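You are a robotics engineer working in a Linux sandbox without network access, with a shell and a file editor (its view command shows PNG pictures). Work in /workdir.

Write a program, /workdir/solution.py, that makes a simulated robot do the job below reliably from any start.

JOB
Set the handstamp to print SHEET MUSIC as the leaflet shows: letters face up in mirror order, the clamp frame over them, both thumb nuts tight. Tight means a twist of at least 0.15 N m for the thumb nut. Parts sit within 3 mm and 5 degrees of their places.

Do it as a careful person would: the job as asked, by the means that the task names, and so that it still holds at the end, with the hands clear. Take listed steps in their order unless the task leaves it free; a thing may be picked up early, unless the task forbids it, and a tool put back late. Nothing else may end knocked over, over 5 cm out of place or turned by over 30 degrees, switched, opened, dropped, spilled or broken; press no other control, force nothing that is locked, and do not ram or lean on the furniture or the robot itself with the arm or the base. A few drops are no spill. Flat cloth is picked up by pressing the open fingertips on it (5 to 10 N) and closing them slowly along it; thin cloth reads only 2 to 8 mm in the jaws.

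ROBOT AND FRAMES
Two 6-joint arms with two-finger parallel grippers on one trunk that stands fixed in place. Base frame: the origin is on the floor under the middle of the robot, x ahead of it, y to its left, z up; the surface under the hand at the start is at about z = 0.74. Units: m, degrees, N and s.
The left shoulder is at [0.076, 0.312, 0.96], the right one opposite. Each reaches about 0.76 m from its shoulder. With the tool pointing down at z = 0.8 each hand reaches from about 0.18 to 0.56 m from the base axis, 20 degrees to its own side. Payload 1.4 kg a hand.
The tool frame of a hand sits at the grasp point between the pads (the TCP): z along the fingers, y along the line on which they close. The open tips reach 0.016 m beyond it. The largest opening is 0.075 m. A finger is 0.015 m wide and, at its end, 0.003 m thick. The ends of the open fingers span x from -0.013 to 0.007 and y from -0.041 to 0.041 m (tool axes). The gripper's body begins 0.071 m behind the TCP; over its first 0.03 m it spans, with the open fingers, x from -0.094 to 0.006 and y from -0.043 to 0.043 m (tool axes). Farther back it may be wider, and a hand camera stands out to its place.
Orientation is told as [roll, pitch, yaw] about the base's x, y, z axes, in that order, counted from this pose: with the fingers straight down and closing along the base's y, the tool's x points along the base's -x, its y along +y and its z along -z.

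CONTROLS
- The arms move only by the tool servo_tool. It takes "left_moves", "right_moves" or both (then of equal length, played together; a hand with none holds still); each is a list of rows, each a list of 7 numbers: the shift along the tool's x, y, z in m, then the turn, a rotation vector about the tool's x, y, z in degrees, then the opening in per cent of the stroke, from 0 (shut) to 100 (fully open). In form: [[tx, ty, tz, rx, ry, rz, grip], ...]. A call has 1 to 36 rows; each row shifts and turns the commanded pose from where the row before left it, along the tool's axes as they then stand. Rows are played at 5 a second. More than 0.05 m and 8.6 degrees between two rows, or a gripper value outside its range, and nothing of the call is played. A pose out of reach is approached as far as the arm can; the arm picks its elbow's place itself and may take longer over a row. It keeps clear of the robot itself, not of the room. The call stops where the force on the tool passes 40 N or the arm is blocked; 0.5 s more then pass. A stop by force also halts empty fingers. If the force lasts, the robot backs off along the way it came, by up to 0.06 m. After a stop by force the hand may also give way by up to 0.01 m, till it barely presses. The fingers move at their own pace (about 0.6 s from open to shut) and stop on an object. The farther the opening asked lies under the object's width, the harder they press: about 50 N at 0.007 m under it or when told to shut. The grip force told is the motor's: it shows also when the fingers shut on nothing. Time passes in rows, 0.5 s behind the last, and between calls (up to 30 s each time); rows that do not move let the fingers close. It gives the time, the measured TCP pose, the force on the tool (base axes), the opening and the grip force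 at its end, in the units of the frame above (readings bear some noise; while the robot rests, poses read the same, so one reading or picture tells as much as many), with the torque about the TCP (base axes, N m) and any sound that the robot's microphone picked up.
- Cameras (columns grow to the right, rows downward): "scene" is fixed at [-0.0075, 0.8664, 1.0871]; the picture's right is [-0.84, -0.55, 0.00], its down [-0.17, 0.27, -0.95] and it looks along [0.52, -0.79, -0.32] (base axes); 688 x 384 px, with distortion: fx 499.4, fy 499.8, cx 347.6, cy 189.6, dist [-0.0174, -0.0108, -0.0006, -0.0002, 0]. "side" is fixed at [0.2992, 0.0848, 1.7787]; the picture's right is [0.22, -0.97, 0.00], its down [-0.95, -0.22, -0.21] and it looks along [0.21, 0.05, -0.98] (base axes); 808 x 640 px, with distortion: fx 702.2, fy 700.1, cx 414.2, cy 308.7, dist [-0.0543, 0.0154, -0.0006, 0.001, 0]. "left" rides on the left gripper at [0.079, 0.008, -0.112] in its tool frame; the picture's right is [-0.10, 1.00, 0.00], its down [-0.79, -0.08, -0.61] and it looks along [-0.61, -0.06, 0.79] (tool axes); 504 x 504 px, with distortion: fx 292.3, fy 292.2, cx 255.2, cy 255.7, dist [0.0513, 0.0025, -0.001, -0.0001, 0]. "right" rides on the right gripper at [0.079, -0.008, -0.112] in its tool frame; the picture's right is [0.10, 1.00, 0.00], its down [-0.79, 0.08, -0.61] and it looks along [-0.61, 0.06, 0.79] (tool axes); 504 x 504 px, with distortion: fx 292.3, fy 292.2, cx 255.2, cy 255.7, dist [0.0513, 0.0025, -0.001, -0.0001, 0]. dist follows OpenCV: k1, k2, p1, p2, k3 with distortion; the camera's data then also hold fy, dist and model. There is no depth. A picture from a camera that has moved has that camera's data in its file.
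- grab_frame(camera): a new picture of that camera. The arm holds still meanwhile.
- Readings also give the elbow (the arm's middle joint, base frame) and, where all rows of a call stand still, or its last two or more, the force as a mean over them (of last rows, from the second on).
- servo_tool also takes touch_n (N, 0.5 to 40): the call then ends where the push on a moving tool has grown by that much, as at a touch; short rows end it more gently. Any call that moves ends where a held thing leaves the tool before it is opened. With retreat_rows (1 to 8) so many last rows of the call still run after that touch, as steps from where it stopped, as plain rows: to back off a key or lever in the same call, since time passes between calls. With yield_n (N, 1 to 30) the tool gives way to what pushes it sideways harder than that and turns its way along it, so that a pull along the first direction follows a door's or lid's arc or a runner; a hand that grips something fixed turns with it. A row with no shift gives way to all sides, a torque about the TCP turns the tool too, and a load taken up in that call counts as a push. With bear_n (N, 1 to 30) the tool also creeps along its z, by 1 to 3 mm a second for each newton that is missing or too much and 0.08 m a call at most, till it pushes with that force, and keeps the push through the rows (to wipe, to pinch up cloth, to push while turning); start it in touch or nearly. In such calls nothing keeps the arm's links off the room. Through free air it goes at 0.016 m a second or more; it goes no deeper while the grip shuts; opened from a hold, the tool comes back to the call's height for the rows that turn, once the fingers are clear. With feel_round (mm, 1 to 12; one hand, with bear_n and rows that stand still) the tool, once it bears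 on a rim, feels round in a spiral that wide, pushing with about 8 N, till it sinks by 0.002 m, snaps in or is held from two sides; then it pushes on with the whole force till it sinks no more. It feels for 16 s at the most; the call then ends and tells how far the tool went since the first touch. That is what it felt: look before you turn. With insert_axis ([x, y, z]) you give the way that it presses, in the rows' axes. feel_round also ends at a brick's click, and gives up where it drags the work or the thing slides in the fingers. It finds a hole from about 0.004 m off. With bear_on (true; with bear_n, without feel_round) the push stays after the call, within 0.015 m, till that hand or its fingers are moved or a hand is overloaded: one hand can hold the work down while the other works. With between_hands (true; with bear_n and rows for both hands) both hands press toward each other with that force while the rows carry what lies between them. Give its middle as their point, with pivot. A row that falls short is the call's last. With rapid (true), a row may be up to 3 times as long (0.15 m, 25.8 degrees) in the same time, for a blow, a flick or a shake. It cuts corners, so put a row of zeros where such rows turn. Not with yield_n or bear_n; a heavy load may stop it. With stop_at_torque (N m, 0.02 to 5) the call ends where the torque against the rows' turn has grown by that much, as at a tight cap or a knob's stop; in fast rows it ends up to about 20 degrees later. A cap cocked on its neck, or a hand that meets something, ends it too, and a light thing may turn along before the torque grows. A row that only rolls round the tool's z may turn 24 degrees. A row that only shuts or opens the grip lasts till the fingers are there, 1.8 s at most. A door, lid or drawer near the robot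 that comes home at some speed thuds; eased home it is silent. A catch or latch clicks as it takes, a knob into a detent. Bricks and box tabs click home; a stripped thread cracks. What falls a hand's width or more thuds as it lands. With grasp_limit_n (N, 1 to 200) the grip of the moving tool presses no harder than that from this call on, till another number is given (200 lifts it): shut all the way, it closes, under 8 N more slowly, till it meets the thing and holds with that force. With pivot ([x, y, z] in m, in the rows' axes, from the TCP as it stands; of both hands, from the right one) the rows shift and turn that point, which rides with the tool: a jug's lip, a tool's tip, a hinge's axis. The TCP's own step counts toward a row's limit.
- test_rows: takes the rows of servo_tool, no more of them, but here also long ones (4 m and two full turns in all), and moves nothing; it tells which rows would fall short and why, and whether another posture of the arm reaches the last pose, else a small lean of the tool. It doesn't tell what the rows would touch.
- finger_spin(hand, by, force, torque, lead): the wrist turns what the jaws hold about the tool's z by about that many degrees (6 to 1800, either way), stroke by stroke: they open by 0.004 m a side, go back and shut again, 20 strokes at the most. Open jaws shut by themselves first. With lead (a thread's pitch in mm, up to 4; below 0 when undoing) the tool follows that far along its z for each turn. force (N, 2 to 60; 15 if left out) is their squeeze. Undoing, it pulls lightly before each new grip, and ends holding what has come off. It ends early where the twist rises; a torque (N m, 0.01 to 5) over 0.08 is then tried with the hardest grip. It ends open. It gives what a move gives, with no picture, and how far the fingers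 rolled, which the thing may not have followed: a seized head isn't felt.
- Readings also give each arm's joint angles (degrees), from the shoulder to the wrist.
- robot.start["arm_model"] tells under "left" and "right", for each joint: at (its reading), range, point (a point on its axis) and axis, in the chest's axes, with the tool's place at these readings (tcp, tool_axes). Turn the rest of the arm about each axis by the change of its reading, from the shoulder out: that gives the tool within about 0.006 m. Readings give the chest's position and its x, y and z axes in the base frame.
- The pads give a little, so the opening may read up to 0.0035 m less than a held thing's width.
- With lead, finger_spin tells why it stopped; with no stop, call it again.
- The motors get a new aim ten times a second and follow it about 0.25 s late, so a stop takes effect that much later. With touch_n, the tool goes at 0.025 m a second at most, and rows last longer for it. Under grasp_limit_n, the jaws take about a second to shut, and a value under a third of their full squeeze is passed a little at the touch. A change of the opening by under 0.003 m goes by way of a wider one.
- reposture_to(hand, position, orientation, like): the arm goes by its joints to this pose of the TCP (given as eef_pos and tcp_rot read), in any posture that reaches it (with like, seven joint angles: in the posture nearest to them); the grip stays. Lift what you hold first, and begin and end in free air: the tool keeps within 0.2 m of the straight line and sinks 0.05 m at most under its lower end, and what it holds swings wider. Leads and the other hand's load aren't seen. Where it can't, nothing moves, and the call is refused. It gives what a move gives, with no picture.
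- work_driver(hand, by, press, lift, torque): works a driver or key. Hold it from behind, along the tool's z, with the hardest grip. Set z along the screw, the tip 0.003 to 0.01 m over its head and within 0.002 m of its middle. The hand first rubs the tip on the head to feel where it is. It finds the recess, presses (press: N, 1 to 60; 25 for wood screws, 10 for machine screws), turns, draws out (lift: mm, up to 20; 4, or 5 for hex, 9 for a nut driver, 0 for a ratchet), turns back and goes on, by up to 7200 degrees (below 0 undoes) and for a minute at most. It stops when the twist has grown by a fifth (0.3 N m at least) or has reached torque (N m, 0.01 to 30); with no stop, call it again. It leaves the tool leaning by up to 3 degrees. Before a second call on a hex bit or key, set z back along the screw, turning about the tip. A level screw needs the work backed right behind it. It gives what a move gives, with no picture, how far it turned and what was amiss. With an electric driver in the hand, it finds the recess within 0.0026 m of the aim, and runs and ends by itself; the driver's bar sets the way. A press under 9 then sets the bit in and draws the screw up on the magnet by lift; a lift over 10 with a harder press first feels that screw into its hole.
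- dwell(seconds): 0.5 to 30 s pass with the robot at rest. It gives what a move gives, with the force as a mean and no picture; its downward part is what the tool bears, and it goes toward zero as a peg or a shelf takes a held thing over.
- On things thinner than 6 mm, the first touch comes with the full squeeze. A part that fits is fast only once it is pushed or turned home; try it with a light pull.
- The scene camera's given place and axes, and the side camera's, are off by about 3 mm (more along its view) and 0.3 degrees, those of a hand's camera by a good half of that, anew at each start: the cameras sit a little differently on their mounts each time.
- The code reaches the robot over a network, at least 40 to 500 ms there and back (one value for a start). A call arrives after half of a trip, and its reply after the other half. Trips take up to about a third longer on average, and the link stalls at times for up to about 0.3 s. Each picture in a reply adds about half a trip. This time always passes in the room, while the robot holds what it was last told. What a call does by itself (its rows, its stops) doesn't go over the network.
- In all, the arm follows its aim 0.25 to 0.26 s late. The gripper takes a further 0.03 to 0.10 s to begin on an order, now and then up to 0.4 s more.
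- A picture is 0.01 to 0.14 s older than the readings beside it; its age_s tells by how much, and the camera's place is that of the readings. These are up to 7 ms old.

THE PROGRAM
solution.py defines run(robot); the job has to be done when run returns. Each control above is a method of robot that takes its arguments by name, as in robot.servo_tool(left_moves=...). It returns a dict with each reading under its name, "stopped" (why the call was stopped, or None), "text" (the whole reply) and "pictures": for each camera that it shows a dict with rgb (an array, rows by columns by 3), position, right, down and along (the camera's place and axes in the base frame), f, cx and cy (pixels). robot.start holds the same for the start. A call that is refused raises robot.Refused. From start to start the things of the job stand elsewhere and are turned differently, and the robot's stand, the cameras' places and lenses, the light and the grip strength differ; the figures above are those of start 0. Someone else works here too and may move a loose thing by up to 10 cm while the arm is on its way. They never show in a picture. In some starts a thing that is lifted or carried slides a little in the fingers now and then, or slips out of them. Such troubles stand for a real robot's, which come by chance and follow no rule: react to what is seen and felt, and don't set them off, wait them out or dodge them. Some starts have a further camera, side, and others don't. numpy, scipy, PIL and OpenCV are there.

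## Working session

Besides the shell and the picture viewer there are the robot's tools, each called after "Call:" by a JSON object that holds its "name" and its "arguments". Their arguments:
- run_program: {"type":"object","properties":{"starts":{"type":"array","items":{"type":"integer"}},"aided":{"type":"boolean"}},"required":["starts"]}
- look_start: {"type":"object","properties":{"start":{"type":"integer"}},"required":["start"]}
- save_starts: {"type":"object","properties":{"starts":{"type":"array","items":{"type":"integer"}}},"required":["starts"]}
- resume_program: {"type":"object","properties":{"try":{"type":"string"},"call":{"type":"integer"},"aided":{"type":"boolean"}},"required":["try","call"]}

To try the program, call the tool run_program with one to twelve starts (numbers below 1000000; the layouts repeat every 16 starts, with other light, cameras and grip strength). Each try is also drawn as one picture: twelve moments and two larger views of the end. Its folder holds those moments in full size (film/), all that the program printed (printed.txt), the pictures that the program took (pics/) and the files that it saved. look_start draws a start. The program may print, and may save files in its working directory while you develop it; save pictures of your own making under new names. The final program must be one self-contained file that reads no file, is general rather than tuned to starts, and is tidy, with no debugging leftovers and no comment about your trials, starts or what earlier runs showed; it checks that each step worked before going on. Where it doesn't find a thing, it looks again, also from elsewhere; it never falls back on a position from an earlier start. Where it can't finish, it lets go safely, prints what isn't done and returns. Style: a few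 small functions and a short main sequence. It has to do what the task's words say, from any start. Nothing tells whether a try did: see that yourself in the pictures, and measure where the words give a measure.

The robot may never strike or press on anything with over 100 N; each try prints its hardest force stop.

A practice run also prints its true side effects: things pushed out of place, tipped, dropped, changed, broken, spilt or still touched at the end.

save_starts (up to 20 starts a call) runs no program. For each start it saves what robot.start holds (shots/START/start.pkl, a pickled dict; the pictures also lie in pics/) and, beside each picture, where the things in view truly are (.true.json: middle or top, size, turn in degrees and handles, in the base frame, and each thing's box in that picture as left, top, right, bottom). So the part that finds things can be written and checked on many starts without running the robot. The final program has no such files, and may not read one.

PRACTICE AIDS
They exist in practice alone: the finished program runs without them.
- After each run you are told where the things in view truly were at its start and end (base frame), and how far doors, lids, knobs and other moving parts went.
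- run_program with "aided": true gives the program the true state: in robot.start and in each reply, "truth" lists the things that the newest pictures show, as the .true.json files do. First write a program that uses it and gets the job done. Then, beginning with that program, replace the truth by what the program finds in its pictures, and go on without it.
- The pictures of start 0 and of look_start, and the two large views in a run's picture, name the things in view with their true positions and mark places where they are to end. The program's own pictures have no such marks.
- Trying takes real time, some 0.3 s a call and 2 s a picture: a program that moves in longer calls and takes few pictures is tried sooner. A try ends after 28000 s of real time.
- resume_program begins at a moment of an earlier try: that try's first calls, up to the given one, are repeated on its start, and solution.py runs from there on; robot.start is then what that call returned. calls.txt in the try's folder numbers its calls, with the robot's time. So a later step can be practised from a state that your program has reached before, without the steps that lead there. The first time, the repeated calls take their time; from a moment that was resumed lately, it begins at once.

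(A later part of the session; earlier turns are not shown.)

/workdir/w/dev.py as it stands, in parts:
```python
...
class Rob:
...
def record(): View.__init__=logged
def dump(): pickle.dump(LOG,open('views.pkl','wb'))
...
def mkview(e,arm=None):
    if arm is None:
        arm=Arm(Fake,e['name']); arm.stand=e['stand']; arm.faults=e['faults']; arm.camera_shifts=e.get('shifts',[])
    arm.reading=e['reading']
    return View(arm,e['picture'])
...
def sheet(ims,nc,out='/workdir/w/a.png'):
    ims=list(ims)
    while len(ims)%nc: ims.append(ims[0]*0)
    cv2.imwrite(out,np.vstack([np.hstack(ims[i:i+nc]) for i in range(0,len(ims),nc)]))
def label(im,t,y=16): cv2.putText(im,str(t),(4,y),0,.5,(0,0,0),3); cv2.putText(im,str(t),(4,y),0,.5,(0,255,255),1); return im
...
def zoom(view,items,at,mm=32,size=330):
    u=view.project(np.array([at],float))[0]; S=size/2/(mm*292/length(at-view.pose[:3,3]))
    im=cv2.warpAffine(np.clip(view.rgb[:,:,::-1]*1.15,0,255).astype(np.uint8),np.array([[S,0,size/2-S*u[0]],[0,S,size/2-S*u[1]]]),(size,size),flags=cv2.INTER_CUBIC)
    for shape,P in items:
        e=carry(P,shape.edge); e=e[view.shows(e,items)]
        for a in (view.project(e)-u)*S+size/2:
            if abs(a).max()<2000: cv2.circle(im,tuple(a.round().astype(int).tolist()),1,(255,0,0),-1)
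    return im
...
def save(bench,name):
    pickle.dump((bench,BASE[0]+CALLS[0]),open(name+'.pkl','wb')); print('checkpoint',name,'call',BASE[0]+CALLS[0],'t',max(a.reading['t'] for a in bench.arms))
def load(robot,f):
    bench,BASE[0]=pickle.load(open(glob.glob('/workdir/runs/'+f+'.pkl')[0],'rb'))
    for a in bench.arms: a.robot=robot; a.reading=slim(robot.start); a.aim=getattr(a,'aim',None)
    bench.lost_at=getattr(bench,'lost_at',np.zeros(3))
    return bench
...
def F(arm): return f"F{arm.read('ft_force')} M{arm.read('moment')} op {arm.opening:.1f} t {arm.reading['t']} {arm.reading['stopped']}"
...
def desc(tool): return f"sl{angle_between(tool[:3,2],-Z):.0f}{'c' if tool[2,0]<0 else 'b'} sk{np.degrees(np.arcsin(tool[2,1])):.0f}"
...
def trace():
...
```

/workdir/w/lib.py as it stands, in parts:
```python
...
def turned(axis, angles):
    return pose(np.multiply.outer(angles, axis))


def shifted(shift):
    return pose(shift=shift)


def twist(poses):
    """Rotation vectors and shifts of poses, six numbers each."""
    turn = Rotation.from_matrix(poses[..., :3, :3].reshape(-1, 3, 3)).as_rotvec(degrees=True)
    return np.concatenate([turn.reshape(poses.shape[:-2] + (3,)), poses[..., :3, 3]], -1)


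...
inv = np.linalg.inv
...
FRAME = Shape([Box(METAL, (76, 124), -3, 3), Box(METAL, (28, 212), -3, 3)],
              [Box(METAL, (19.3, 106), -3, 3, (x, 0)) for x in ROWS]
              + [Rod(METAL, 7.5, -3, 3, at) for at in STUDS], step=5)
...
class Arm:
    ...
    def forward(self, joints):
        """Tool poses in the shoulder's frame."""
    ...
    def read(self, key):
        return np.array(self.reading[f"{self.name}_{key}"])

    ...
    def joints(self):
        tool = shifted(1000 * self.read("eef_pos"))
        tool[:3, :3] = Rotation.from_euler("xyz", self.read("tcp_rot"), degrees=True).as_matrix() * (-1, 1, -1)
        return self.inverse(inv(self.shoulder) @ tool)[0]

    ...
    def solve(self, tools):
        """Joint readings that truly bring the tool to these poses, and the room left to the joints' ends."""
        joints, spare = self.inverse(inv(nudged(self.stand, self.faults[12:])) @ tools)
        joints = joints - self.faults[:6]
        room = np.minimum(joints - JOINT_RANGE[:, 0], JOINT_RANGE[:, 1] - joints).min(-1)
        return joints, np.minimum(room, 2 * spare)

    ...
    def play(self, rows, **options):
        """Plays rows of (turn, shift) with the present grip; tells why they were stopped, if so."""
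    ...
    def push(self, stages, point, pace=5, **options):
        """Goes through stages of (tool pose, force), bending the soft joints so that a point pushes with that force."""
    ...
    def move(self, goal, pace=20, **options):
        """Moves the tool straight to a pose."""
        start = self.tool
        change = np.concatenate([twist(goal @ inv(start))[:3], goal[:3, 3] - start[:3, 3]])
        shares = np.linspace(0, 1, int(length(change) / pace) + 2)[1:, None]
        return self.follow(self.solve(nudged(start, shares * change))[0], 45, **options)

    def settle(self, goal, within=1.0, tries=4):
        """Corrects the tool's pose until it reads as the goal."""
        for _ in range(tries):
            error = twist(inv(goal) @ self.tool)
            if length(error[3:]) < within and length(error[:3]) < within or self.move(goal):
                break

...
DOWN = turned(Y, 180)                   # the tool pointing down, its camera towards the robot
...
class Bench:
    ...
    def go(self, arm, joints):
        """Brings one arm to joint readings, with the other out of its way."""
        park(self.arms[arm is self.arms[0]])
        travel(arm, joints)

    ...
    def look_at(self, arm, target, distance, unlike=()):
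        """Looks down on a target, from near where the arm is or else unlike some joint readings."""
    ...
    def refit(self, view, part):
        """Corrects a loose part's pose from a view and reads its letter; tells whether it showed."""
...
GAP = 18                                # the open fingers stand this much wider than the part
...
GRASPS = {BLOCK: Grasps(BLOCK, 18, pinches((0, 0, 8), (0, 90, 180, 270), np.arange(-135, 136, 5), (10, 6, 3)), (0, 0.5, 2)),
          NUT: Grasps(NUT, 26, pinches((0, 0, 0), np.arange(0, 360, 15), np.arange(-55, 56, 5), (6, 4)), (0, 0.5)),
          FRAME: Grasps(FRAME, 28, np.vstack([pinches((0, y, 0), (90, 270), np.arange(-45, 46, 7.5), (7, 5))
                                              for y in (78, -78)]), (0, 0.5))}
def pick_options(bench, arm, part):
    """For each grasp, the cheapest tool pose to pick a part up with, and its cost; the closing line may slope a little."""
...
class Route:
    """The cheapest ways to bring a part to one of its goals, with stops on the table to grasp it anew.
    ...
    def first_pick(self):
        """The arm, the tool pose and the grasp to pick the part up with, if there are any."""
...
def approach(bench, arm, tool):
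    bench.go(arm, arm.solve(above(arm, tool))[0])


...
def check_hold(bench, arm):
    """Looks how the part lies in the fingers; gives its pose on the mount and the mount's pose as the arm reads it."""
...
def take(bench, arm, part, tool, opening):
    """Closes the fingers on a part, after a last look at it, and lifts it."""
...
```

```bash
cd /workdir; ls runs runs/016_start0 runs/016_start0/film; cat shots/0/pics/000_side.true.json | python3 -c "
import json,sys
d=json.load(sys.stdin)
for t in d['things']: print({k:v for k,v in t.items() if k!='box'})
"
```

```text
runs:
002_start6
004_start0
005_start0
006_start0
007_start0
008_start1
009_start0
010_start0
011_start0
012_start0
013_start0
014_start0
015_start0
016_start0

runs/016_start0:
calls.txt
film
film.png
pics
printed.txt
set0.pkl
set1.pkl
set2.pkl
set3.pkl
set4.pkl
set5.pkl
set6.pkl
set7.pkl
set8.pkl
set9.pkl
solution.py
views.pkl

runs/016_start0/film:
00_0s.png
01_33s.png
02_63s.png
03_95s.png
04_130s.png
05_169s.png
06_233s.png
07_291s.png
08_375s.png
09_468s.png
10_593s.png
11_721s.png
{'name': 'letter s block', 'centre': [0.512, -0.151, 0.765], 'size': [0.018, 0.024, 0.037], 'yaw': 113.0, 'tilt': 0, 'foot_top_z': [0.747, 0.784]}
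{'name': 'letter h block', 'centre': [0.585, 0.402, 0.765], 'size': [0.018, 0.024, 0.037], 'yaw': 119.0, 'tilt': 0, 'foot_top_z': [0.747, 0.784]}
{'name': 'letter e block', 'centre': [0.575, -0.025, 0.765], 'size': [0.018, 0.024, 0.037], 'yaw': 79.0, 'tilt': 0, 'foot_top_z': [0.747, 0.784]}
{'name': 'letter e block', 'centre': [0.519, 0.431, 0.765], 'size': [0.018, 0.024, 0.037], 'yaw': -180.0, 'tilt': 0, 'foot_top_z': [0.747, 0.784]}
{'name': 'letter t block', 'centre': [0.31, 0.15, 0.758], 'size': [0.018, 0.024, 0.037], 'yaw': 62.0, 'tilt': 0, 'foot_top_z': [0.74, 0.777]}
{'name': 'letter m block', 'centre': [0.348, 0.508, 0.749], 'size': [0.018, 0.024, 0.037], 'yaw': 7.0, 'tilt': 90, 'foot_top_z': [0.74, 0.758]}
{'name': 'letter u block', 'centre': [0.552, -0.196, 0.765], 'size': [0.018, 0.024, 0.037], 'yaw': 3.0, 'tilt': 0, 'foot_top_z': [0.747, 0.784]}
{'name': 'letter s block', 'centre': [0.353, 0.251, 0.758], 'size': [0.018, 0.024, 0.037], 'yaw': 176.0, 'tilt': 0, 'foot_top_z': [0.74, 0.777]}
{'name': 'letter i block', 'centre': [0.346, 0.425, 0.751], 'size': [0.018, 0.024, 0.037], 'yaw': 83.0, 'tilt': 97, 'foot_top_z': [0.737, 0.765]}
{'name': 'letter c block', 'centre': [0.523, -0.113, 0.765], 'size': [0.018, 0.024, 0.037], 'yaw': 100.0, 'tilt': 0, 'foot_top_z': [0.747, 0.784]}
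{'name': 'clamp frame', 'centre': [0.587, 0.15, 0.764], 'size': [0.212, 0.076, 0.006], 'yaw': -90.0, 'tilt': 0, 'foot_top_z': [0.761, 0.767]}
{'name': 'thumb nut', 'centre': [0.354, 0.047, 0.747], 'size': [0.026, 0.025, 0.015], 'yaw': -29.0, 'tilt': 0, 'foot_top_z': [0.74, 0.755]}
{'name': 'thumb nut', 'centre': [0.623, 0.004, 0.754], 'size': [0.026, 0.025, 0.015], 'yaw': 38.0, 'tilt': 0, 'foot_top_z': [0.747, 0.762]}
{'name': 'stamp mount', 'centre': [0.485, 0.15, 0.768], 'size': [0.22, 0.084, 0.042], 'yaw': -90.0, 'tilt': 0, 'foot_top_z': [0.747, 0.789]}
{'name': 'stamp project board', 'centre': [0.515, 0.15, 0.743], 'size': [0.72, 0.24, 0.007], 'yaw': -90.0, 'tilt': 0, 'foot_top_z': [0.74, 0.747]}
```

View /workdir/runs/016_start0/film.png

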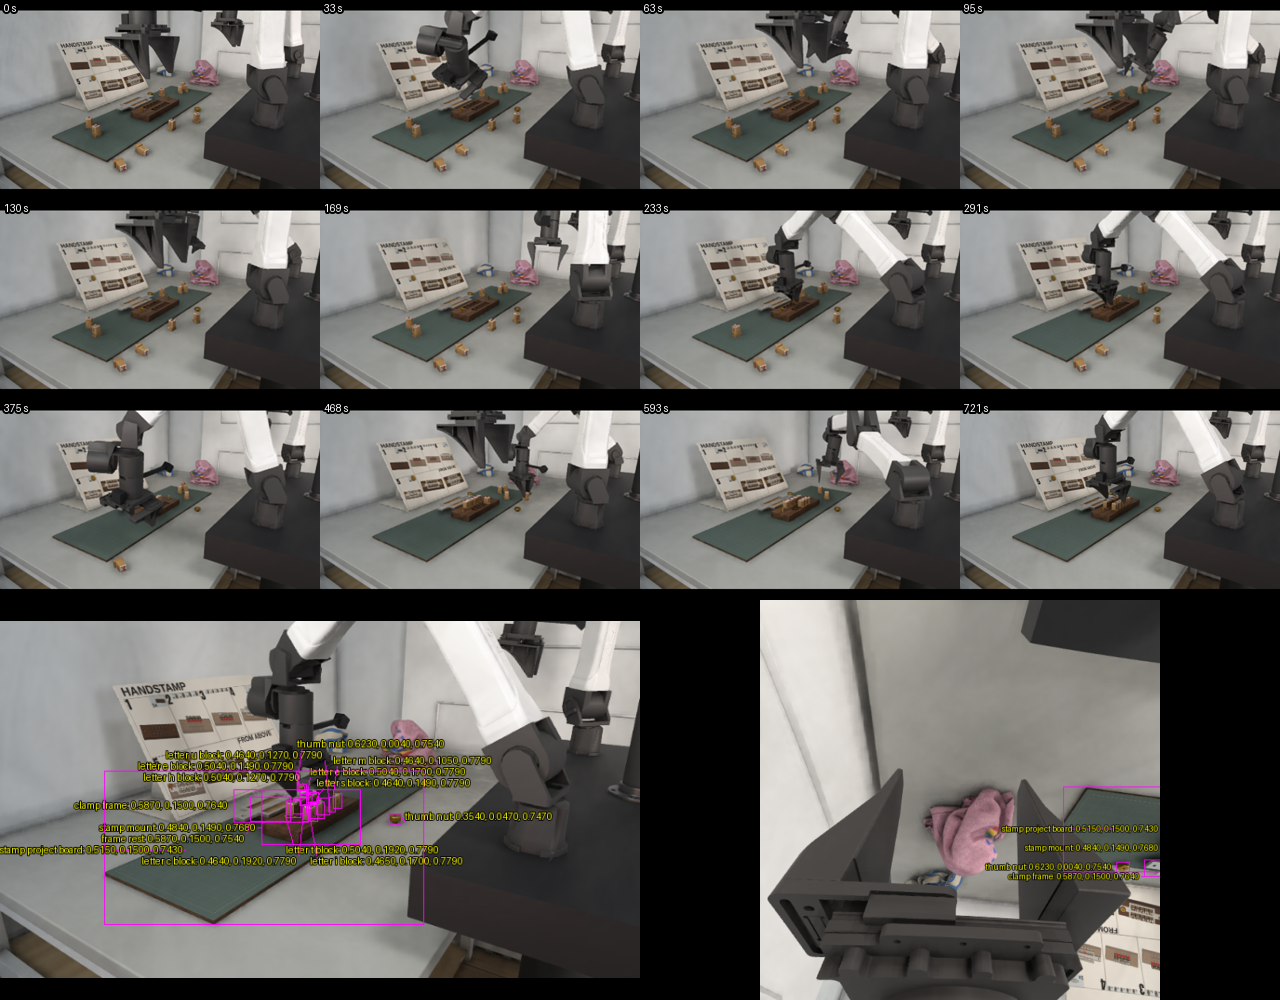

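```bash
cd /workdir; ls start0 start0/pics; tail -5 runs/016_start0/calls.txt; tail -40 runs/016_start0/printed.txt
```

```text
start0:
pics

start0/pics:
000_left.json
000_left.png
000_right.json
000_right.png
000_scene.json
000_scene.png
000_side.json
000_side.png
358 716.8 s servo_tool
359 716.9 s grab_frame
360 719.0 s servo_tool
361 720.3 s servo_tool
362 721.3 s servo_tool
c153 v18 331s seat_block [20. 43. 32.] sl5b sk-1
   seat [-0.25  0.21  1.31]
checkpoint set4 call 161 t 326.7
c161 v20 370s take left BLOCK None [-141.  276.    3.] up-0.13 sl38c sk-0
c168 v22 386s set_down [ -25. -197.   21.] up0.96 sl47b sk-1
c175 v23 412s take left BLOCK None [-138.  360.    2.] up-0.00 sl30b sk0
c183 v25 430s set_down [-133. -205.   13.] up0.96 sl44c sk-0
c191 v26 453s take left BLOCK M [-130. -198.   12.] up1.00 sl1b sk0
c198 v28 468s seat_block [-20. -43.  32.] sl1b sk-0
   seat [1.64 0.63 9.39]
   seat [0.69 3.2  4.8 ]
   seat [ 0.44 -0.79 -0.51]
checkpoint set5 call 218 t 448.1
c218 v34 536s take right BLOCK U [  66. -347.   17.] up1.00 sl5b sk0
c227 v36 551s set_down [-130. -200.   11.] up1.00 sl2b sk1
c234 v37 568s take left BLOCK U [-129. -198.    9.] up1.00 sl5b sk-0
c242 v39 604s set_down [-130. -200.   11.] up1.00 sl5b sk-1
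c249 v40 624s take left BLOCK U [-132. -200.   10.] up1.00 sl6b sk0
c256 v42 637s seat_block [-20. -22.  32.] sl6b sk-2
   seat [ 0.08 -0.26  1.59]
checkpoint set6 call 264 t 532.7
c264 v44 673s take left BLOCK S [  26. -301.   17.] up1.00 sl36c sk8
c272 v46 690s set_down [-130. -200.   11.] up1.00 sl37c sk1
c279 v47 707s take left BLOCK S [-131. -199.   11.] up1.00 sl6b sk-0
c286 v49 720s seat_block [-20.   0.  32.] sl5b sk-0
   seat [ 0.67 -0.04  1.27]
checkpoint set7 call 294 t 588.4
c294 v51 750s take left BLOCK I [ -29. -201.   18.] up1.00 sl12c sk8
c301 v53 763s seat_block [-20.  22.  32.] sl11c sk-1
   seat [ 2.85 -0.26 10.15]
   seat [ 0.19 -2.35  0.92]
checkpoint set8 call 315 t 629.4
c315 v57 816s take right BLOCK C [  39. -263.   16.] up1.00 sl0b sk0
c324 v59 836s set_down [-130. -200.   11.] up1.00 sl1c sk1
c331 v60 853s take left BLOCK C [-132. -200.   11.] up1.00 sl5b sk-0
c339 v62 873s set_down [-130. -200.   11.] up1.00 sl4b sk-0
c346 v63 888s take left BLOCK C [-131. -199.   10.] up1.00 sl5b sk0
c354 v65 899s seat_block [-20.  43.  32.] sl5b sk-2
   seat [-1.16 -0.52  0.11]
checkpoint set9 call 362 t 721.3
```

```bash
cd /workdir; python3 - <<'E'
import cv2
a=cv2.imread('start0/pics/000_scene.png'); print(a.shape)
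b=cv2.imread('start0/pics/000_side.png'); print(b.shape)
A=cv2.resize(a[50:230,90:330],None,fx=5,fy=5,interpolation=cv2.INTER_CUBIC)
cv2.imwrite('w/a.png',A)
cv2.imwrite('w/b.png',cv2.resize(b[60:380,200:620],None,fx=3,fy=3,interpolation=cv2.INTER_CUBIC))
E
```

```text
(384, 688, 3)
(640, 808, 3)
```

View /workdir/w/b.png

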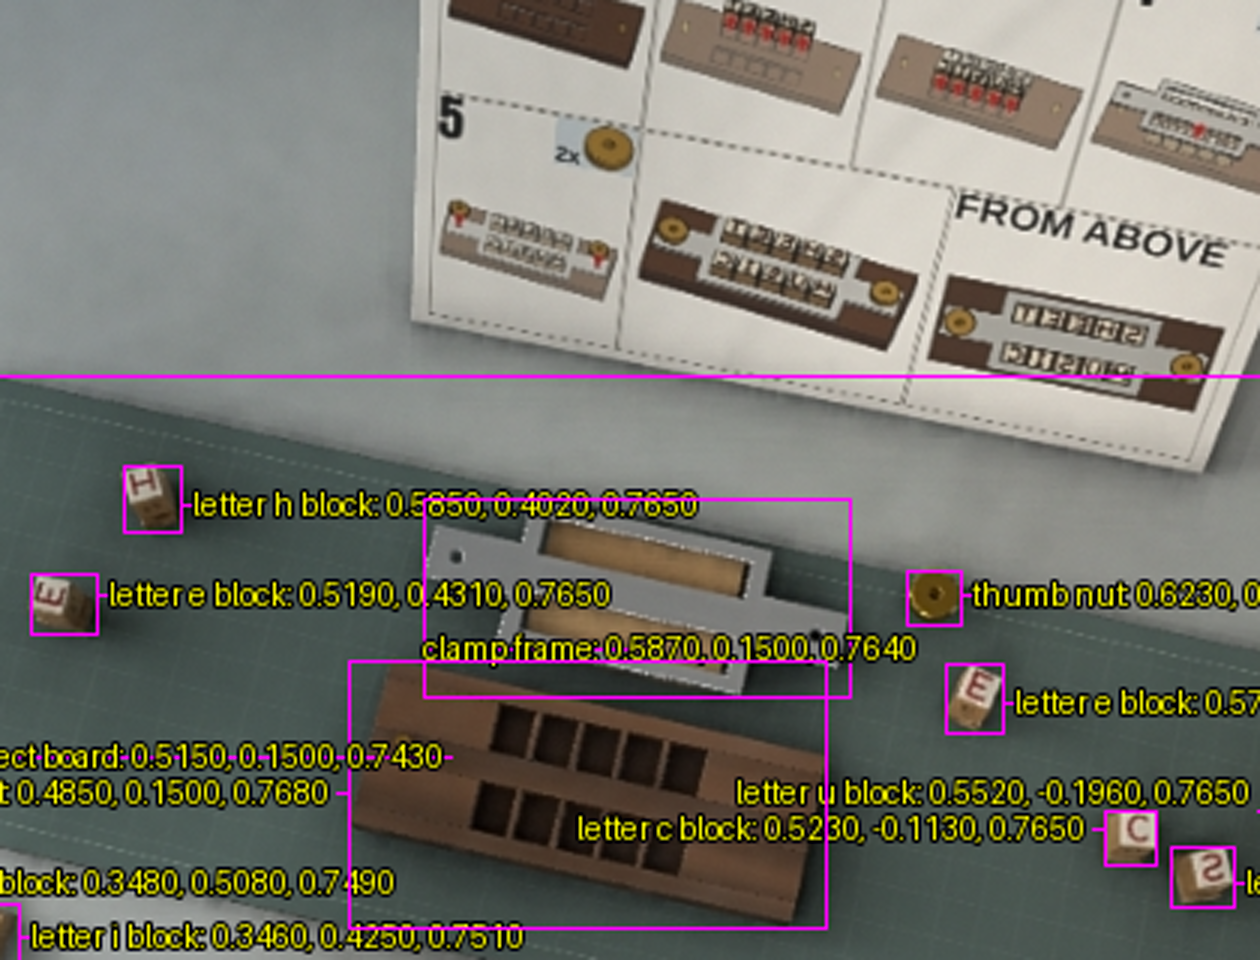

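```bash
cd /workdir; cat > solution.py <<'E'
import sys; sys.path.insert(0,'/workdir/w')
from dev import *
def run(robot):
    robot=Rob(robot); record(); trace()
    b=load(robot,'016_start0/set9')
    L,R=b.arms
    try:
        v=b.look_at(L,(60,0,20),220)
        print('frame before',twist(b.frame.pose)); print(b.refit(v,b.frame),twist(b.frame.pose))
        # hysteresis
        b.go(L,L.solve(shifted((0,78,110))@turned(Z,90)@DOWN)[0])
        data=[]; cmd=L.joints.copy(); q0=cmd.copy()
        for d in [.2]*10+[-.2]*14+[.2]*14+[-1.6,-.1,-.1,1.6,.1,.1]:
            new=cmd+d*np.array([1,1,-1,1,1,1]); t=L.forward(np.array([cmd,new])); L.play(twist(inv(t[:1])@t[1:])); cmd=new
            data.append((cmd-q0,L.joints-q0,L.read('joint angles')))
        pickle.dump(data,open('hyst.pkl','wb'))
        route=Route(b,b.frame,np.array([[shifted((0,0,56)),shifted((0,0,29))]]))
        arm,tool,grasp=route.first_pick(); print(arm.name,desc(tool),twist(grasp),route.cost)
        save(b,'beforeframe')
        take(b,arm,b.frame,tool,28+GAP); print(F(arm),twist(b.frame.pose))
        print(twist(arm.in_hand),twist(inv(grasp)))
        print(twist(check_hold(b,arm)[0]),twist(arm.in_hand))
        approach(b,arm,shifted((0,0,60))@inv(arm.in_hand))
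        print(twist(check_hold(b,arm)[0]),twist(arm.in_hand),F(arm))
        save(b,'framehover')
    finally: dump()
E
```

```text
(no output)
```

Call:
{"name": "resume_program", "arguments": {"try": "runs/016_start0", "call": 362}}

```text
start 0: the program crashed; ended at 763 s after 47 calls; force stops 0; side effects: none; picture: runs/017_start0/film.png
truly, at the start (base frame, m): letter s block middle [0.512, -0.151, 0.765], turned 113.0 degrees; letter h block middle [0.585, 0.402, 0.765], turned 119.0 degrees; letter e block middle [0.575, -0.025, 0.765], turned 79.0 degrees; letter e block middle [0.519, 0.431, 0.765], turned -180.0 degrees; letter t block middle [0.31, 0.15, 0.758], turned 62.0 degrees; letter m block middle [0.348, 0.508, 0.749], turned 7.0 degrees; letter u block middle [0.552, -0.196, 0.765], turned 3.0 degrees; letter s block middle [0.353, 0.251, 0.758], turned 176.0 degrees; letter i block middle [0.346, 0.425, 0.751], turned 83.0 degrees; letter c block middle [0.523, -0.113, 0.765], turned 100.0 degrees; clamp frame middle [0.587, 0.15, 0.764], turned -90.0 degrees; thumb nut middle [0.354, 0.047, 0.747], turned -29.0 degrees; thumb nut middle [0.623, 0.004, 0.754], turned 38.0 degrees; stamp mount middle [0.485, 0.15, 0.768], turned -90.0 degrees; stamp project board middle [0.515, 0.15, 0.743], turned -90.0 degrees
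truly, at the end (base frame, m): letter s block middle [0.464, 0.149, 0.779], turned -89.0 degrees; letter h block middle [0.504, 0.127, 0.779], turned 91.0 degrees; letter e block middle [0.504, 0.17, 0.779], turned -90.0 degrees; letter e block middle [0.504, 0.149, 0.779], turned -90.0 degrees; letter t block middle [0.504, 0.192, 0.779], turned -90.0 degrees; letter m block middle [0.464, 0.105, 0.779], turned -90.0 degrees; letter u block middle [0.464, 0.127, 0.779], turned -90.0 degrees; letter s block middle [0.505, 0.106, 0.779], turned 90.0 degrees; letter i block middle [0.465, 0.17, 0.779], turned 90.0 degrees; letter c block middle [0.464, 0.192, 0.779], turned -90.0 degrees; clamp frame middle [0.587, 0.15, 0.764], turned -90.0 degrees; thumb nut middle [0.354, 0.047, 0.747], turned -29.0 degrees; thumb nut middle [0.623, 0.004, 0.754], turned 38.0 degrees; stamp mount middle [0.484, 0.149, 0.768], turned -90.0 degrees; stamp project board middle [0.515, 0.15, 0.743], turned -90.0 degrees; frame rest middle [0.587, 0.15, 0.754], turned -90.0 degrees
truly, parts that move: closet door slides from 0 (shut) to 880 (open) mm: 880 at the start, 880 to 880 on the way, 880 at the end
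frame before [  0.   0.   0. 102.   0.  17.]
True [  0.05  -0.34  -0.   101.11  -1.17  17.2 ]
Traceback (most recent call last):
  File "solution.py", line 18, in run
    arm,tool,grasp=route.first_pick(); print(arm.name,desc(tool),twist(grasp),route.cost)
    ^^^^^^^^^^^^^^
TypeError: cannot unpack non-iterable numpy.bool object
```

```bash
cd /workdir/w; cat > t32.py <<'E'
from dev import *
d=pickle.load(open('../runs/017_start0/hyst.pkl','rb'))
for c,q,j in d: print(c[0].round(1),(q*[1,1,-1,1,1,1]).round(2), j)
class R: start={}
b,_=pickle.load(open('../runs/016_start0/set9.pkl','rb'))
route=Route(b,b.frame,np.array([[shifted((0,0,56)),shifted((0,0,29))]]))
print(len(GRASPS[FRAME].tools),[o.min() for o in route.onward],[pick_options(b,a,b.frame)[1].min() for a in b.arms])
E
OMP_NUM_THREADS=1 python3 t32.py
```

```text
0.2 [ 0.06  0.04 -0.29 -0.13 -0.03 -0.04] [ 2.6 37.6  0.  82.3 59.7 87.8 97.7]
0.4 [ 0.45  0.24 -0.07  0.12  0.24  0.03] [ 3.  37.8  0.  82.2 59.9 88.1 97.8]
0.6 [0.46 0.37 0.12 0.19 0.34 0.04] [ 3.  37.9  0.  82.  60.  88.2 97.8]
0.8 [0.93 0.61 0.33 0.22 0.74 0.41] [ 3.4 38.1  0.  81.7 60.1 88.6 98.1]
1.0 [1.11 1.15 1.01 1.09 0.94 0.48] [ 3.7 38.7  0.  81.1 60.8 88.8 98.3]
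1.2 [1.28 1.23 1.15 1.04 0.95 0.65] [ 3.8 38.8  0.  80.9 60.9 88.8 98.4]
1.4 [1.37 1.34 1.16 1.04 0.93 0.74] [ 3.9 38.9  0.  80.9 60.9 88.8 98.5]
1.6 [1.65 1.8  1.66 1.48 1.58 1.02] [ 4.2 39.3  0.  80.5 61.2 89.5 98.8]
1.8 [1.87 1.79 1.45 1.28 1.57 1.24] [ 4.4 39.4  0.  80.5 61.2 89.5 99. ]
2.0 [2.12 2.05 1.86 1.81 2.01 1.51] [ 4.7 39.5  0.  80.3 61.5 89.9 99.3]
1.8 [2.1  1.95 1.77 1.71 2.03 1.49] [ 4.7 39.5  0.  80.3 61.6 89.9 99.2]
1.6 [1.96 1.96 1.7  1.41 1.86 1.44] [ 4.5 39.5  0.  80.3 61.3 89.7 99.1]
1.4 [1.83 1.93 1.53 1.47 1.84 1.21] [ 4.4 39.5  0.  80.5 61.3 89.7 99. ]
1.2 [1.6  2.01 1.65 1.57 1.63 1.07] [ 4.1 39.5  0.  80.5 61.4 89.5 98.8]
1.0 [1.23 1.7  1.24 1.19 1.17 0.8 ] [ 3.7 39.2  0.  80.9 61.  89.  98.5]
0.8 [1.18 1.4  0.88 0.95 1.2  0.75] [ 3.7 39.   0.  81.1 60.8 89.1 98.5]
0.6 [1.   1.37 0.88 0.98 1.2  0.67] [ 3.5 38.9  0.  81.1 60.8 89.1 98.4]
0.4 [0.78 1.07 0.62 0.56 0.87 0.46] [ 3.3 38.5  0.  81.6 60.3 88.8 98.2]
0.2 [0.51 0.82 0.34 0.37 0.39 0.28] [ 3.  38.4  0.  81.7 60.1 88.2 98. ]
0.0 [0.44 0.7  0.23 0.38 0.39 0.21] [ 2.9 38.3  0.  81.8 60.1 88.2 97.9]
-0.2 [ 0.12  0.3  -0.26 -0.35  0.07 -0.08] [ 2.7 37.9  0.  82.3 59.5 88.  97.7]
-0.4 [ 0.12  0.29 -0.22 -0.29  0.17 -0.09] [ 2.7 37.9  0.  82.3 59.5 88.  97.7]
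-0.6 [-0.12 -0.07 -0.59 -0.71 -0.18 -0.71] [ 2.4 37.5  0.  82.7 59.  87.7 97. ]
-0.8 [-0.42 -0.17 -0.65 -0.68 -0.28 -0.91] [ 2.1 37.4  0.  82.7 59.1 87.5 96.8]
-0.6 [-0.36 -0.11 -0.6  -0.69 -0.28 -0.95] [ 2.2 37.5  0.  82.7 59.1 87.5 96.8]
-0.4 [-0.25 -0.13 -0.59 -0.56 -0.3  -0.94] [ 2.3 37.4  0.  82.6 59.3 87.6 96.9]
-0.2 [-0.11 -0.17 -0.74 -0.68 -0.29 -0.81] [ 2.4 37.4  0.  82.7 59.2 87.6 96.9]
0.0 [ 0.17 -0.05 -0.31 -0.14 -0.02 -0.64] [ 2.7 37.5  0.  82.3 59.6 87.8 97.1]
0.2 [ 0.41 -0.03 -0.27 -0.11  0.18  0.01] [ 2.9 37.5  0.  82.3 59.7 88.  97.8]
0.4 [ 0.64 -0.   -0.32 -0.18  0.28  0.13] [ 3.2 37.5  0.  82.3 59.7 88.2 97.9]
0.6 [0.74 0.52 0.44 0.51 0.63 0.22] [ 3.3 38.1  0.  81.6 60.4 88.5 97.9]
0.8 [0.86 0.53 0.44 0.49 0.63 0.34] [ 3.4 38.1  0.  81.6 60.3 88.4 98. ]
1.0 [0.93 0.55 0.45 0.49 0.73 0.31] [ 3.5 38.1  0.  81.6 60.3 88.6 98. ]
1.2 [1.3  1.23 0.97 1.18 1.   0.57] [ 3.8 38.8  0.  81.1 60.9 88.9 98.3]
1.4 [1.3  1.23 0.97 1.18 1.   0.57] [ 3.8 38.8  0.  81.1 60.9 88.9 98.3]
1.6 [1.55 1.51 1.25 1.34 1.48 1.03] [ 4.1 39.1  0.  80.8 61.2 89.3 98.8]
1.8 [1.76 1.46 1.19 1.25 1.59 1.13] [ 4.3 39.1  0.  80.8 61.1 89.5 98.9]
2.0 [2.09 1.6  1.41 1.62 2.14 1.58] [ 4.6 39.2  0.  80.6 61.4 90.  99.3]
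0.4 [0.78 1.22 0.54 0.53 0.74 0.14] [ 3.3 38.8  0.  81.5 60.3 88.6 97.8]
0.3 [0.79 1.23 0.53 0.51 0.74 0.16] [ 3.3 38.8  0.  81.5 60.3 88.6 97.9]
0.2 [0.68 0.95 0.5  0.56 0.77 0.05] [ 3.2 38.5  0.  81.6 60.3 88.6 97.8]
1.8 [1.83 1.34 1.04 1.35 1.77 1.1 ] [ 4.3 38.8  0.  81.1 61.1 89.6 98.9]
1.9 [1.88 1.4  1.02 1.27 1.77 1.16] [ 4.4 38.9  0.  81.1 61.  89.6 98.9]
2.0 [1.88 1.39 1.03 1.29 1.77 1.16] [ 4.4 38.9  0.  81.1 61.  89.6 98.9]
84 [np.float64(500000.55250000727), np.float64(500001.3337500062)] [np.float64(1.9280804759180854), np.float64(9.75814953155934)]
```

```bash
cd /workdir; cat > solution.py <<'E'
import sys; sys.path.insert(0,'/workdir/w')
from dev import *
def run(robot):
    robot=Rob(robot); record(); trace()
    b=load(robot,'016_start0/set9')
    L,R=b.arms
    try:
        v=b.look_at(L,(0,92,40),40)
        v=b.look_at(L,(0,92,40),40,[L.joints])
        v=b.look_at(L,(60,0,20),220)
        print('frame before',twist(b.frame.pose)); print(b.refit(v,b.frame),twist(b.frame.pose))
        route=Route(b,b.frame,np.array([[shifted((0,0,56)),shifted((0,0,34))]]))
        arm,tool,grasp=route.first_pick(); print(arm.name,desc(tool),twist(grasp),route.cost)
        save(b,'beforeframe')
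        take(b,arm,b.frame,tool,28+GAP); print(F(arm),twist(b.frame.pose))
        print(twist(arm.in_hand),twist(inv(grasp)))
        print(twist(check_hold(b,arm)[0]),twist(arm.in_hand))
        approach(b,arm,shifted((0,0,60))@inv(arm.in_hand))
        print(twist(check_hold(b,arm)[0]),twist(arm.in_hand),F(arm))
        save(b,'framehover')
    finally: dump()
E
```

```text
(no output)
```

Call:
{"name": "resume_program", "arguments": {"try": "runs/016_start0", "call": 362}}

```text
start 0: the program ran to its end; ended at 743 s after 16 calls; force stops 0; side effects: stamp frame is still touched; picture: runs/018_start0/film.png
truly, at the start (base frame, m): letter s block middle [0.512, -0.151, 0.765], turned 113.0 degrees; letter h block middle [0.585, 0.402, 0.765], turned 119.0 degrees; letter e block middle [0.575, -0.025, 0.765], turned 79.0 degrees; letter e block middle [0.519, 0.431, 0.765], turned -180.0 degrees; letter t block middle [0.31, 0.15, 0.758], turned 62.0 degrees; letter m block middle [0.348, 0.508, 0.749], turned 7.0 degrees; letter u block middle [0.552, -0.196, 0.765], turned 3.0 degrees; letter s block middle [0.353, 0.251, 0.758], turned 176.0 degrees; letter i block middle [0.346, 0.425, 0.751], turned 83.0 degrees; letter c block middle [0.523, -0.113, 0.765], turned 100.0 degrees; clamp frame middle [0.587, 0.15, 0.764], turned -90.0 degrees; thumb nut middle [0.354, 0.047, 0.747], turned -29.0 degrees; thumb nut middle [0.623, 0.004, 0.754], turned 38.0 degrees; stamp mount middle [0.485, 0.15, 0.768], turned -90.0 degrees; stamp project board middle [0.515, 0.15, 0.743], turned -90.0 degrees
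truly, at the end (base frame, m): letter s block middle [0.464, 0.149, 0.779], turned -89.0 degrees; letter h block middle [0.504, 0.127, 0.779], turned 91.0 degrees; letter e block middle [0.504, 0.17, 0.779], turned -90.0 degrees; letter e block middle [0.504, 0.149, 0.779], turned -90.0 degrees; letter t block middle [0.504, 0.192, 0.779], turned -90.0 degrees; letter m block middle [0.464, 0.105, 0.779], turned -90.0 degrees; letter u block middle [0.464, 0.127, 0.779], turned -90.0 degrees; letter s block middle [0.505, 0.106, 0.779], turned 90.0 degrees; letter i block middle [0.465, 0.17, 0.779], turned 90.0 degrees; letter c block middle [0.464, 0.192, 0.779], turned -90.0 degrees; clamp frame middle [0.482, 0.152, 0.844], turned -90.0 degrees; thumb nut middle [0.354, 0.047, 0.747], turned -29.0 degrees; thumb nut middle [0.623, 0.004, 0.754], turned 38.0 degrees; stamp mount middle [0.484, 0.149, 0.768], turned -90.0 degrees; stamp project board middle [0.515, 0.15, 0.743], turned -90.0 degrees; frame rest middle [0.587, 0.15, 0.754], turned -90.0 degrees
truly, parts that move: closet door slides from 0 (shut) to 880 (open) mm: 880 at the start, 880 to 880 on the way, 880 at the end
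frame before [  0.   0.   0. 102.   0.  17.]
True [ -0.35  -0.4    0.08 101.83   0.3   17.18]
left sl8b sk-0 [ 123.4  -123.4     8.09    0.     79.44   10.91] 3.702342590361753
checkpoint beforeframe call 368 t 731.1
F[-1.5  0.4 -3.3] M[ 0.01 -0.07 -0.02] op 27.7 t 740.3 None [ -0.35  -0.4    0.08 101.83   0.3   17.18]
[-123.36  123.51   -7.25   79.33   -2.52   14.79] [-123.4   123.4    -8.09   77.33   -0.     21.18]
[  0.74   1.44   0.87 100.18   2.66  63.62] [-122.76  124.6    -9.53   79.23   -1.44   14.16]
[ 1.5  -0.17 -0.1  -0.43  3.65 96.32] [-122.49  123.82   -9.71   79.     -1.2    15.08] F[ 6.5  0.5 -2.9] M[0.14 0.04 0.01] op 27.7 t 742.9 None
checkpoint framehover call 378 t 742.9
```

```bash
cd /workdir/w; cat > t33.py <<'E'
from dev import *
V=pickle.load(open(f'../runs/{sys.argv[1]}/views.pkl','rb'))
ids=eval(sys.argv[2]); ims=[]
for k in ids:
    v=mkview(V[k]); im=cv2.resize(np.clip(v.rgb[:,:,::-1]*1.2,0,255).astype(np.uint8),None,fx=float(sys.argv[3]),fy=float(sys.argv[3]),interpolation=cv2.INTER_CUBIC)
    ims.append(label(im[:int(400*float(sys.argv[3]))],k))
sheet(ims,int(sys.argv[4]))
E
OMP_NUM_THREADS=1 python3 t33.py 018_start0 "[0,1,3,5]" 1.6 2
```

```text
(no output)
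```

View /workdir/w/a.png

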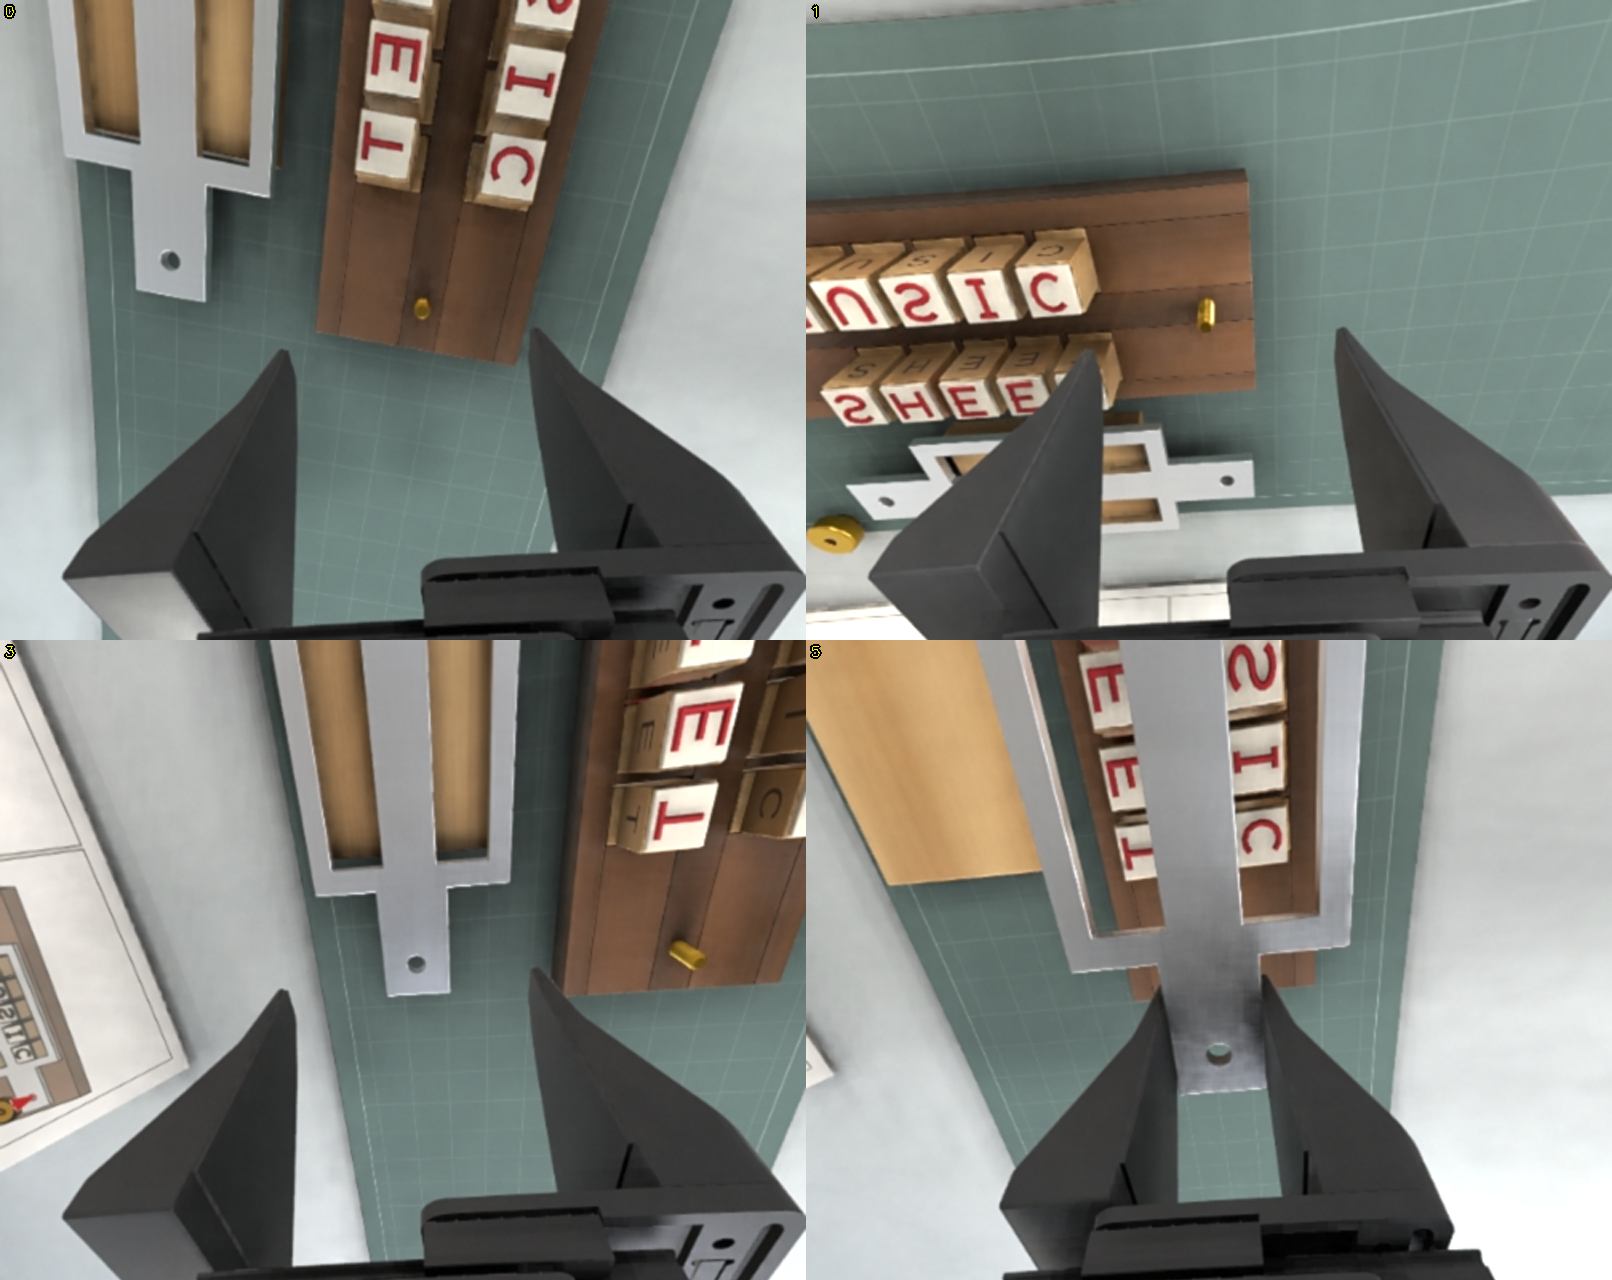

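```bash
cd /workdir/w; cat > t34.py <<'E'
from dev import *
V=pickle.load(open(f'../runs/018_start0/views.pkl','rb'))
ims=[]
for k,at in [(0,(0,92,34)),(1,(0,92,34)),(3,(0,92,34)),(4,(0,92,34))]:
    v=mkview(V[k]); ims.append(zoom(v,[],np.array(at,float),16,400))
for k,at in [(0,(102,92,20)),(5,(0,95,99)),(3,(102,92,20)),(1,(138,-146,8))]:
    v=mkview(V[k]); ims.append(zoom(v,[],np.array(at,float),20,400))
sheet(ims,4)
E
OMP_NUM_THREADS=1 python3 t34.py
```

```text
(no output)
```

View /workdir/w/a.png

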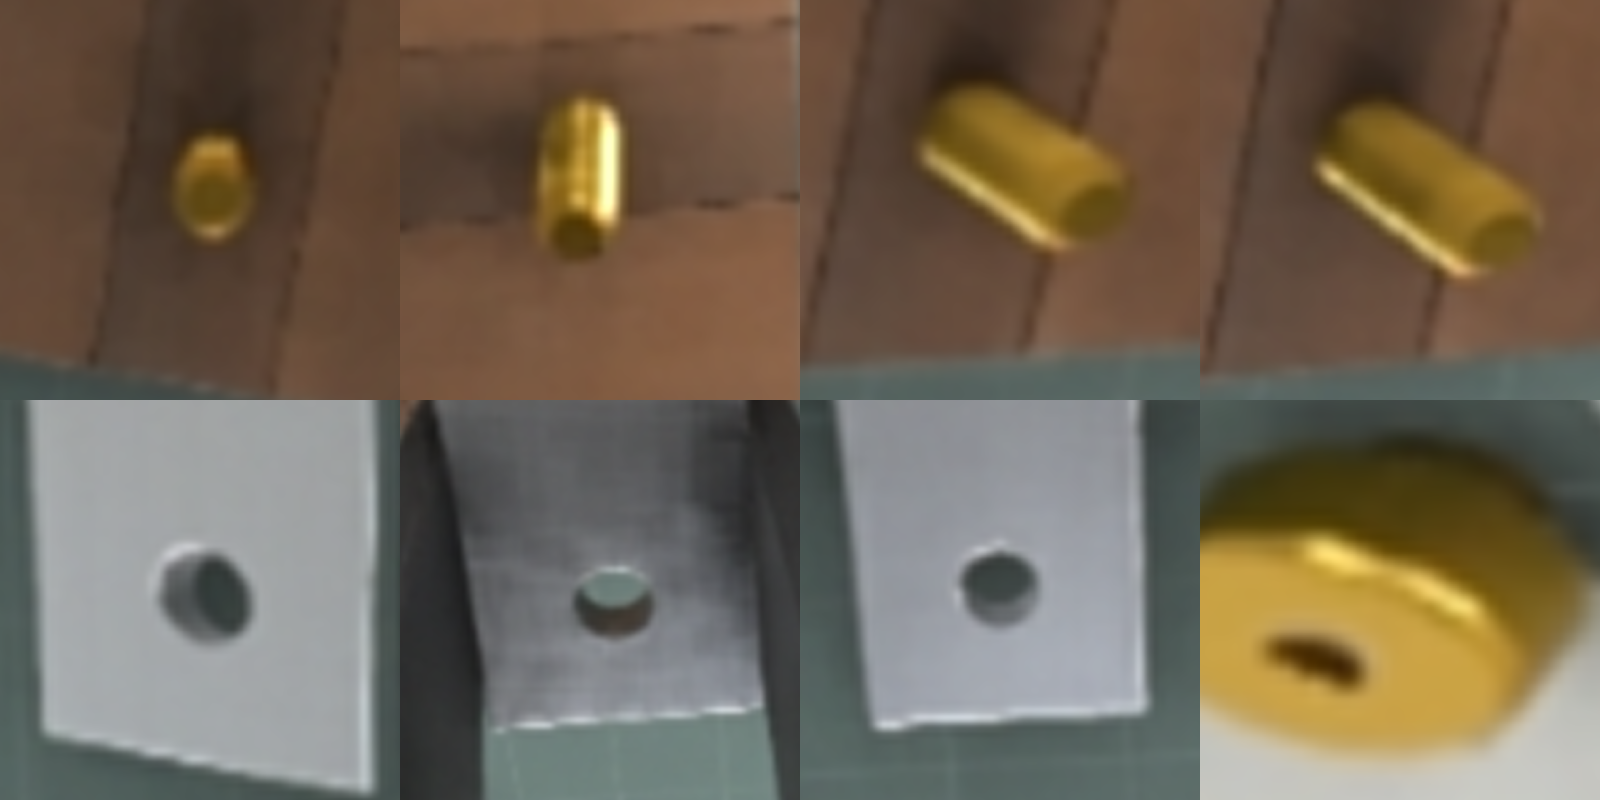

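```bash
cd /workdir
cat > solution.py <<'E'
import sys; sys.path.insert(0,'/workdir/w')
from dev import *
def run(robot):
    robot=Rob(robot); record(); trace()
    b=load(robot,'018_start0/framehover')
    arm=b.arms[0]
    try:
        for trial in range(6):
            arm.move(shifted((0,0,62))@inv(arm.in_hand),10)
            P,mount=check_hold(b,arm); print(trial,'hover',twist(P),'mount',twist(mount))
            at=lambda z,x=0,y=0: mount@shifted((x,y,z))@inv(arm.in_hand)
            felt=lambda: twist(inv(mount)@arm.tool@arm.in_hand)
            arm.move(at(58),5); arm.settle(at(56),0.6,3); print('   settled',felt())
            arm.push([(at(z),(0,0,0)) for z in (50,45)],arm.in_hand[:3,3],4); print('   down',felt())
            if felt()[5]>48:
                arm.push([(at(45,x,y),(0,0,0)) for x,y in ((4,0),(-4,0),(0,4),(0,-4),(7,0),(-7,0),(0,7),(0,-7),(0,0))],arm.in_hand[:3,3],4); print('   wiggled',felt())
            if felt()[5]<48:
                arm.push([(at(z),(0,0,0)) for z in (40,34)],arm.in_hand[:3,3],4); print('   down2',felt())
            P,m=check_hold(b,arm); print('   seen',twist(P),'mount',twist(m),F(arm))
    finally: dump()
E
```

```text
(no output)
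```

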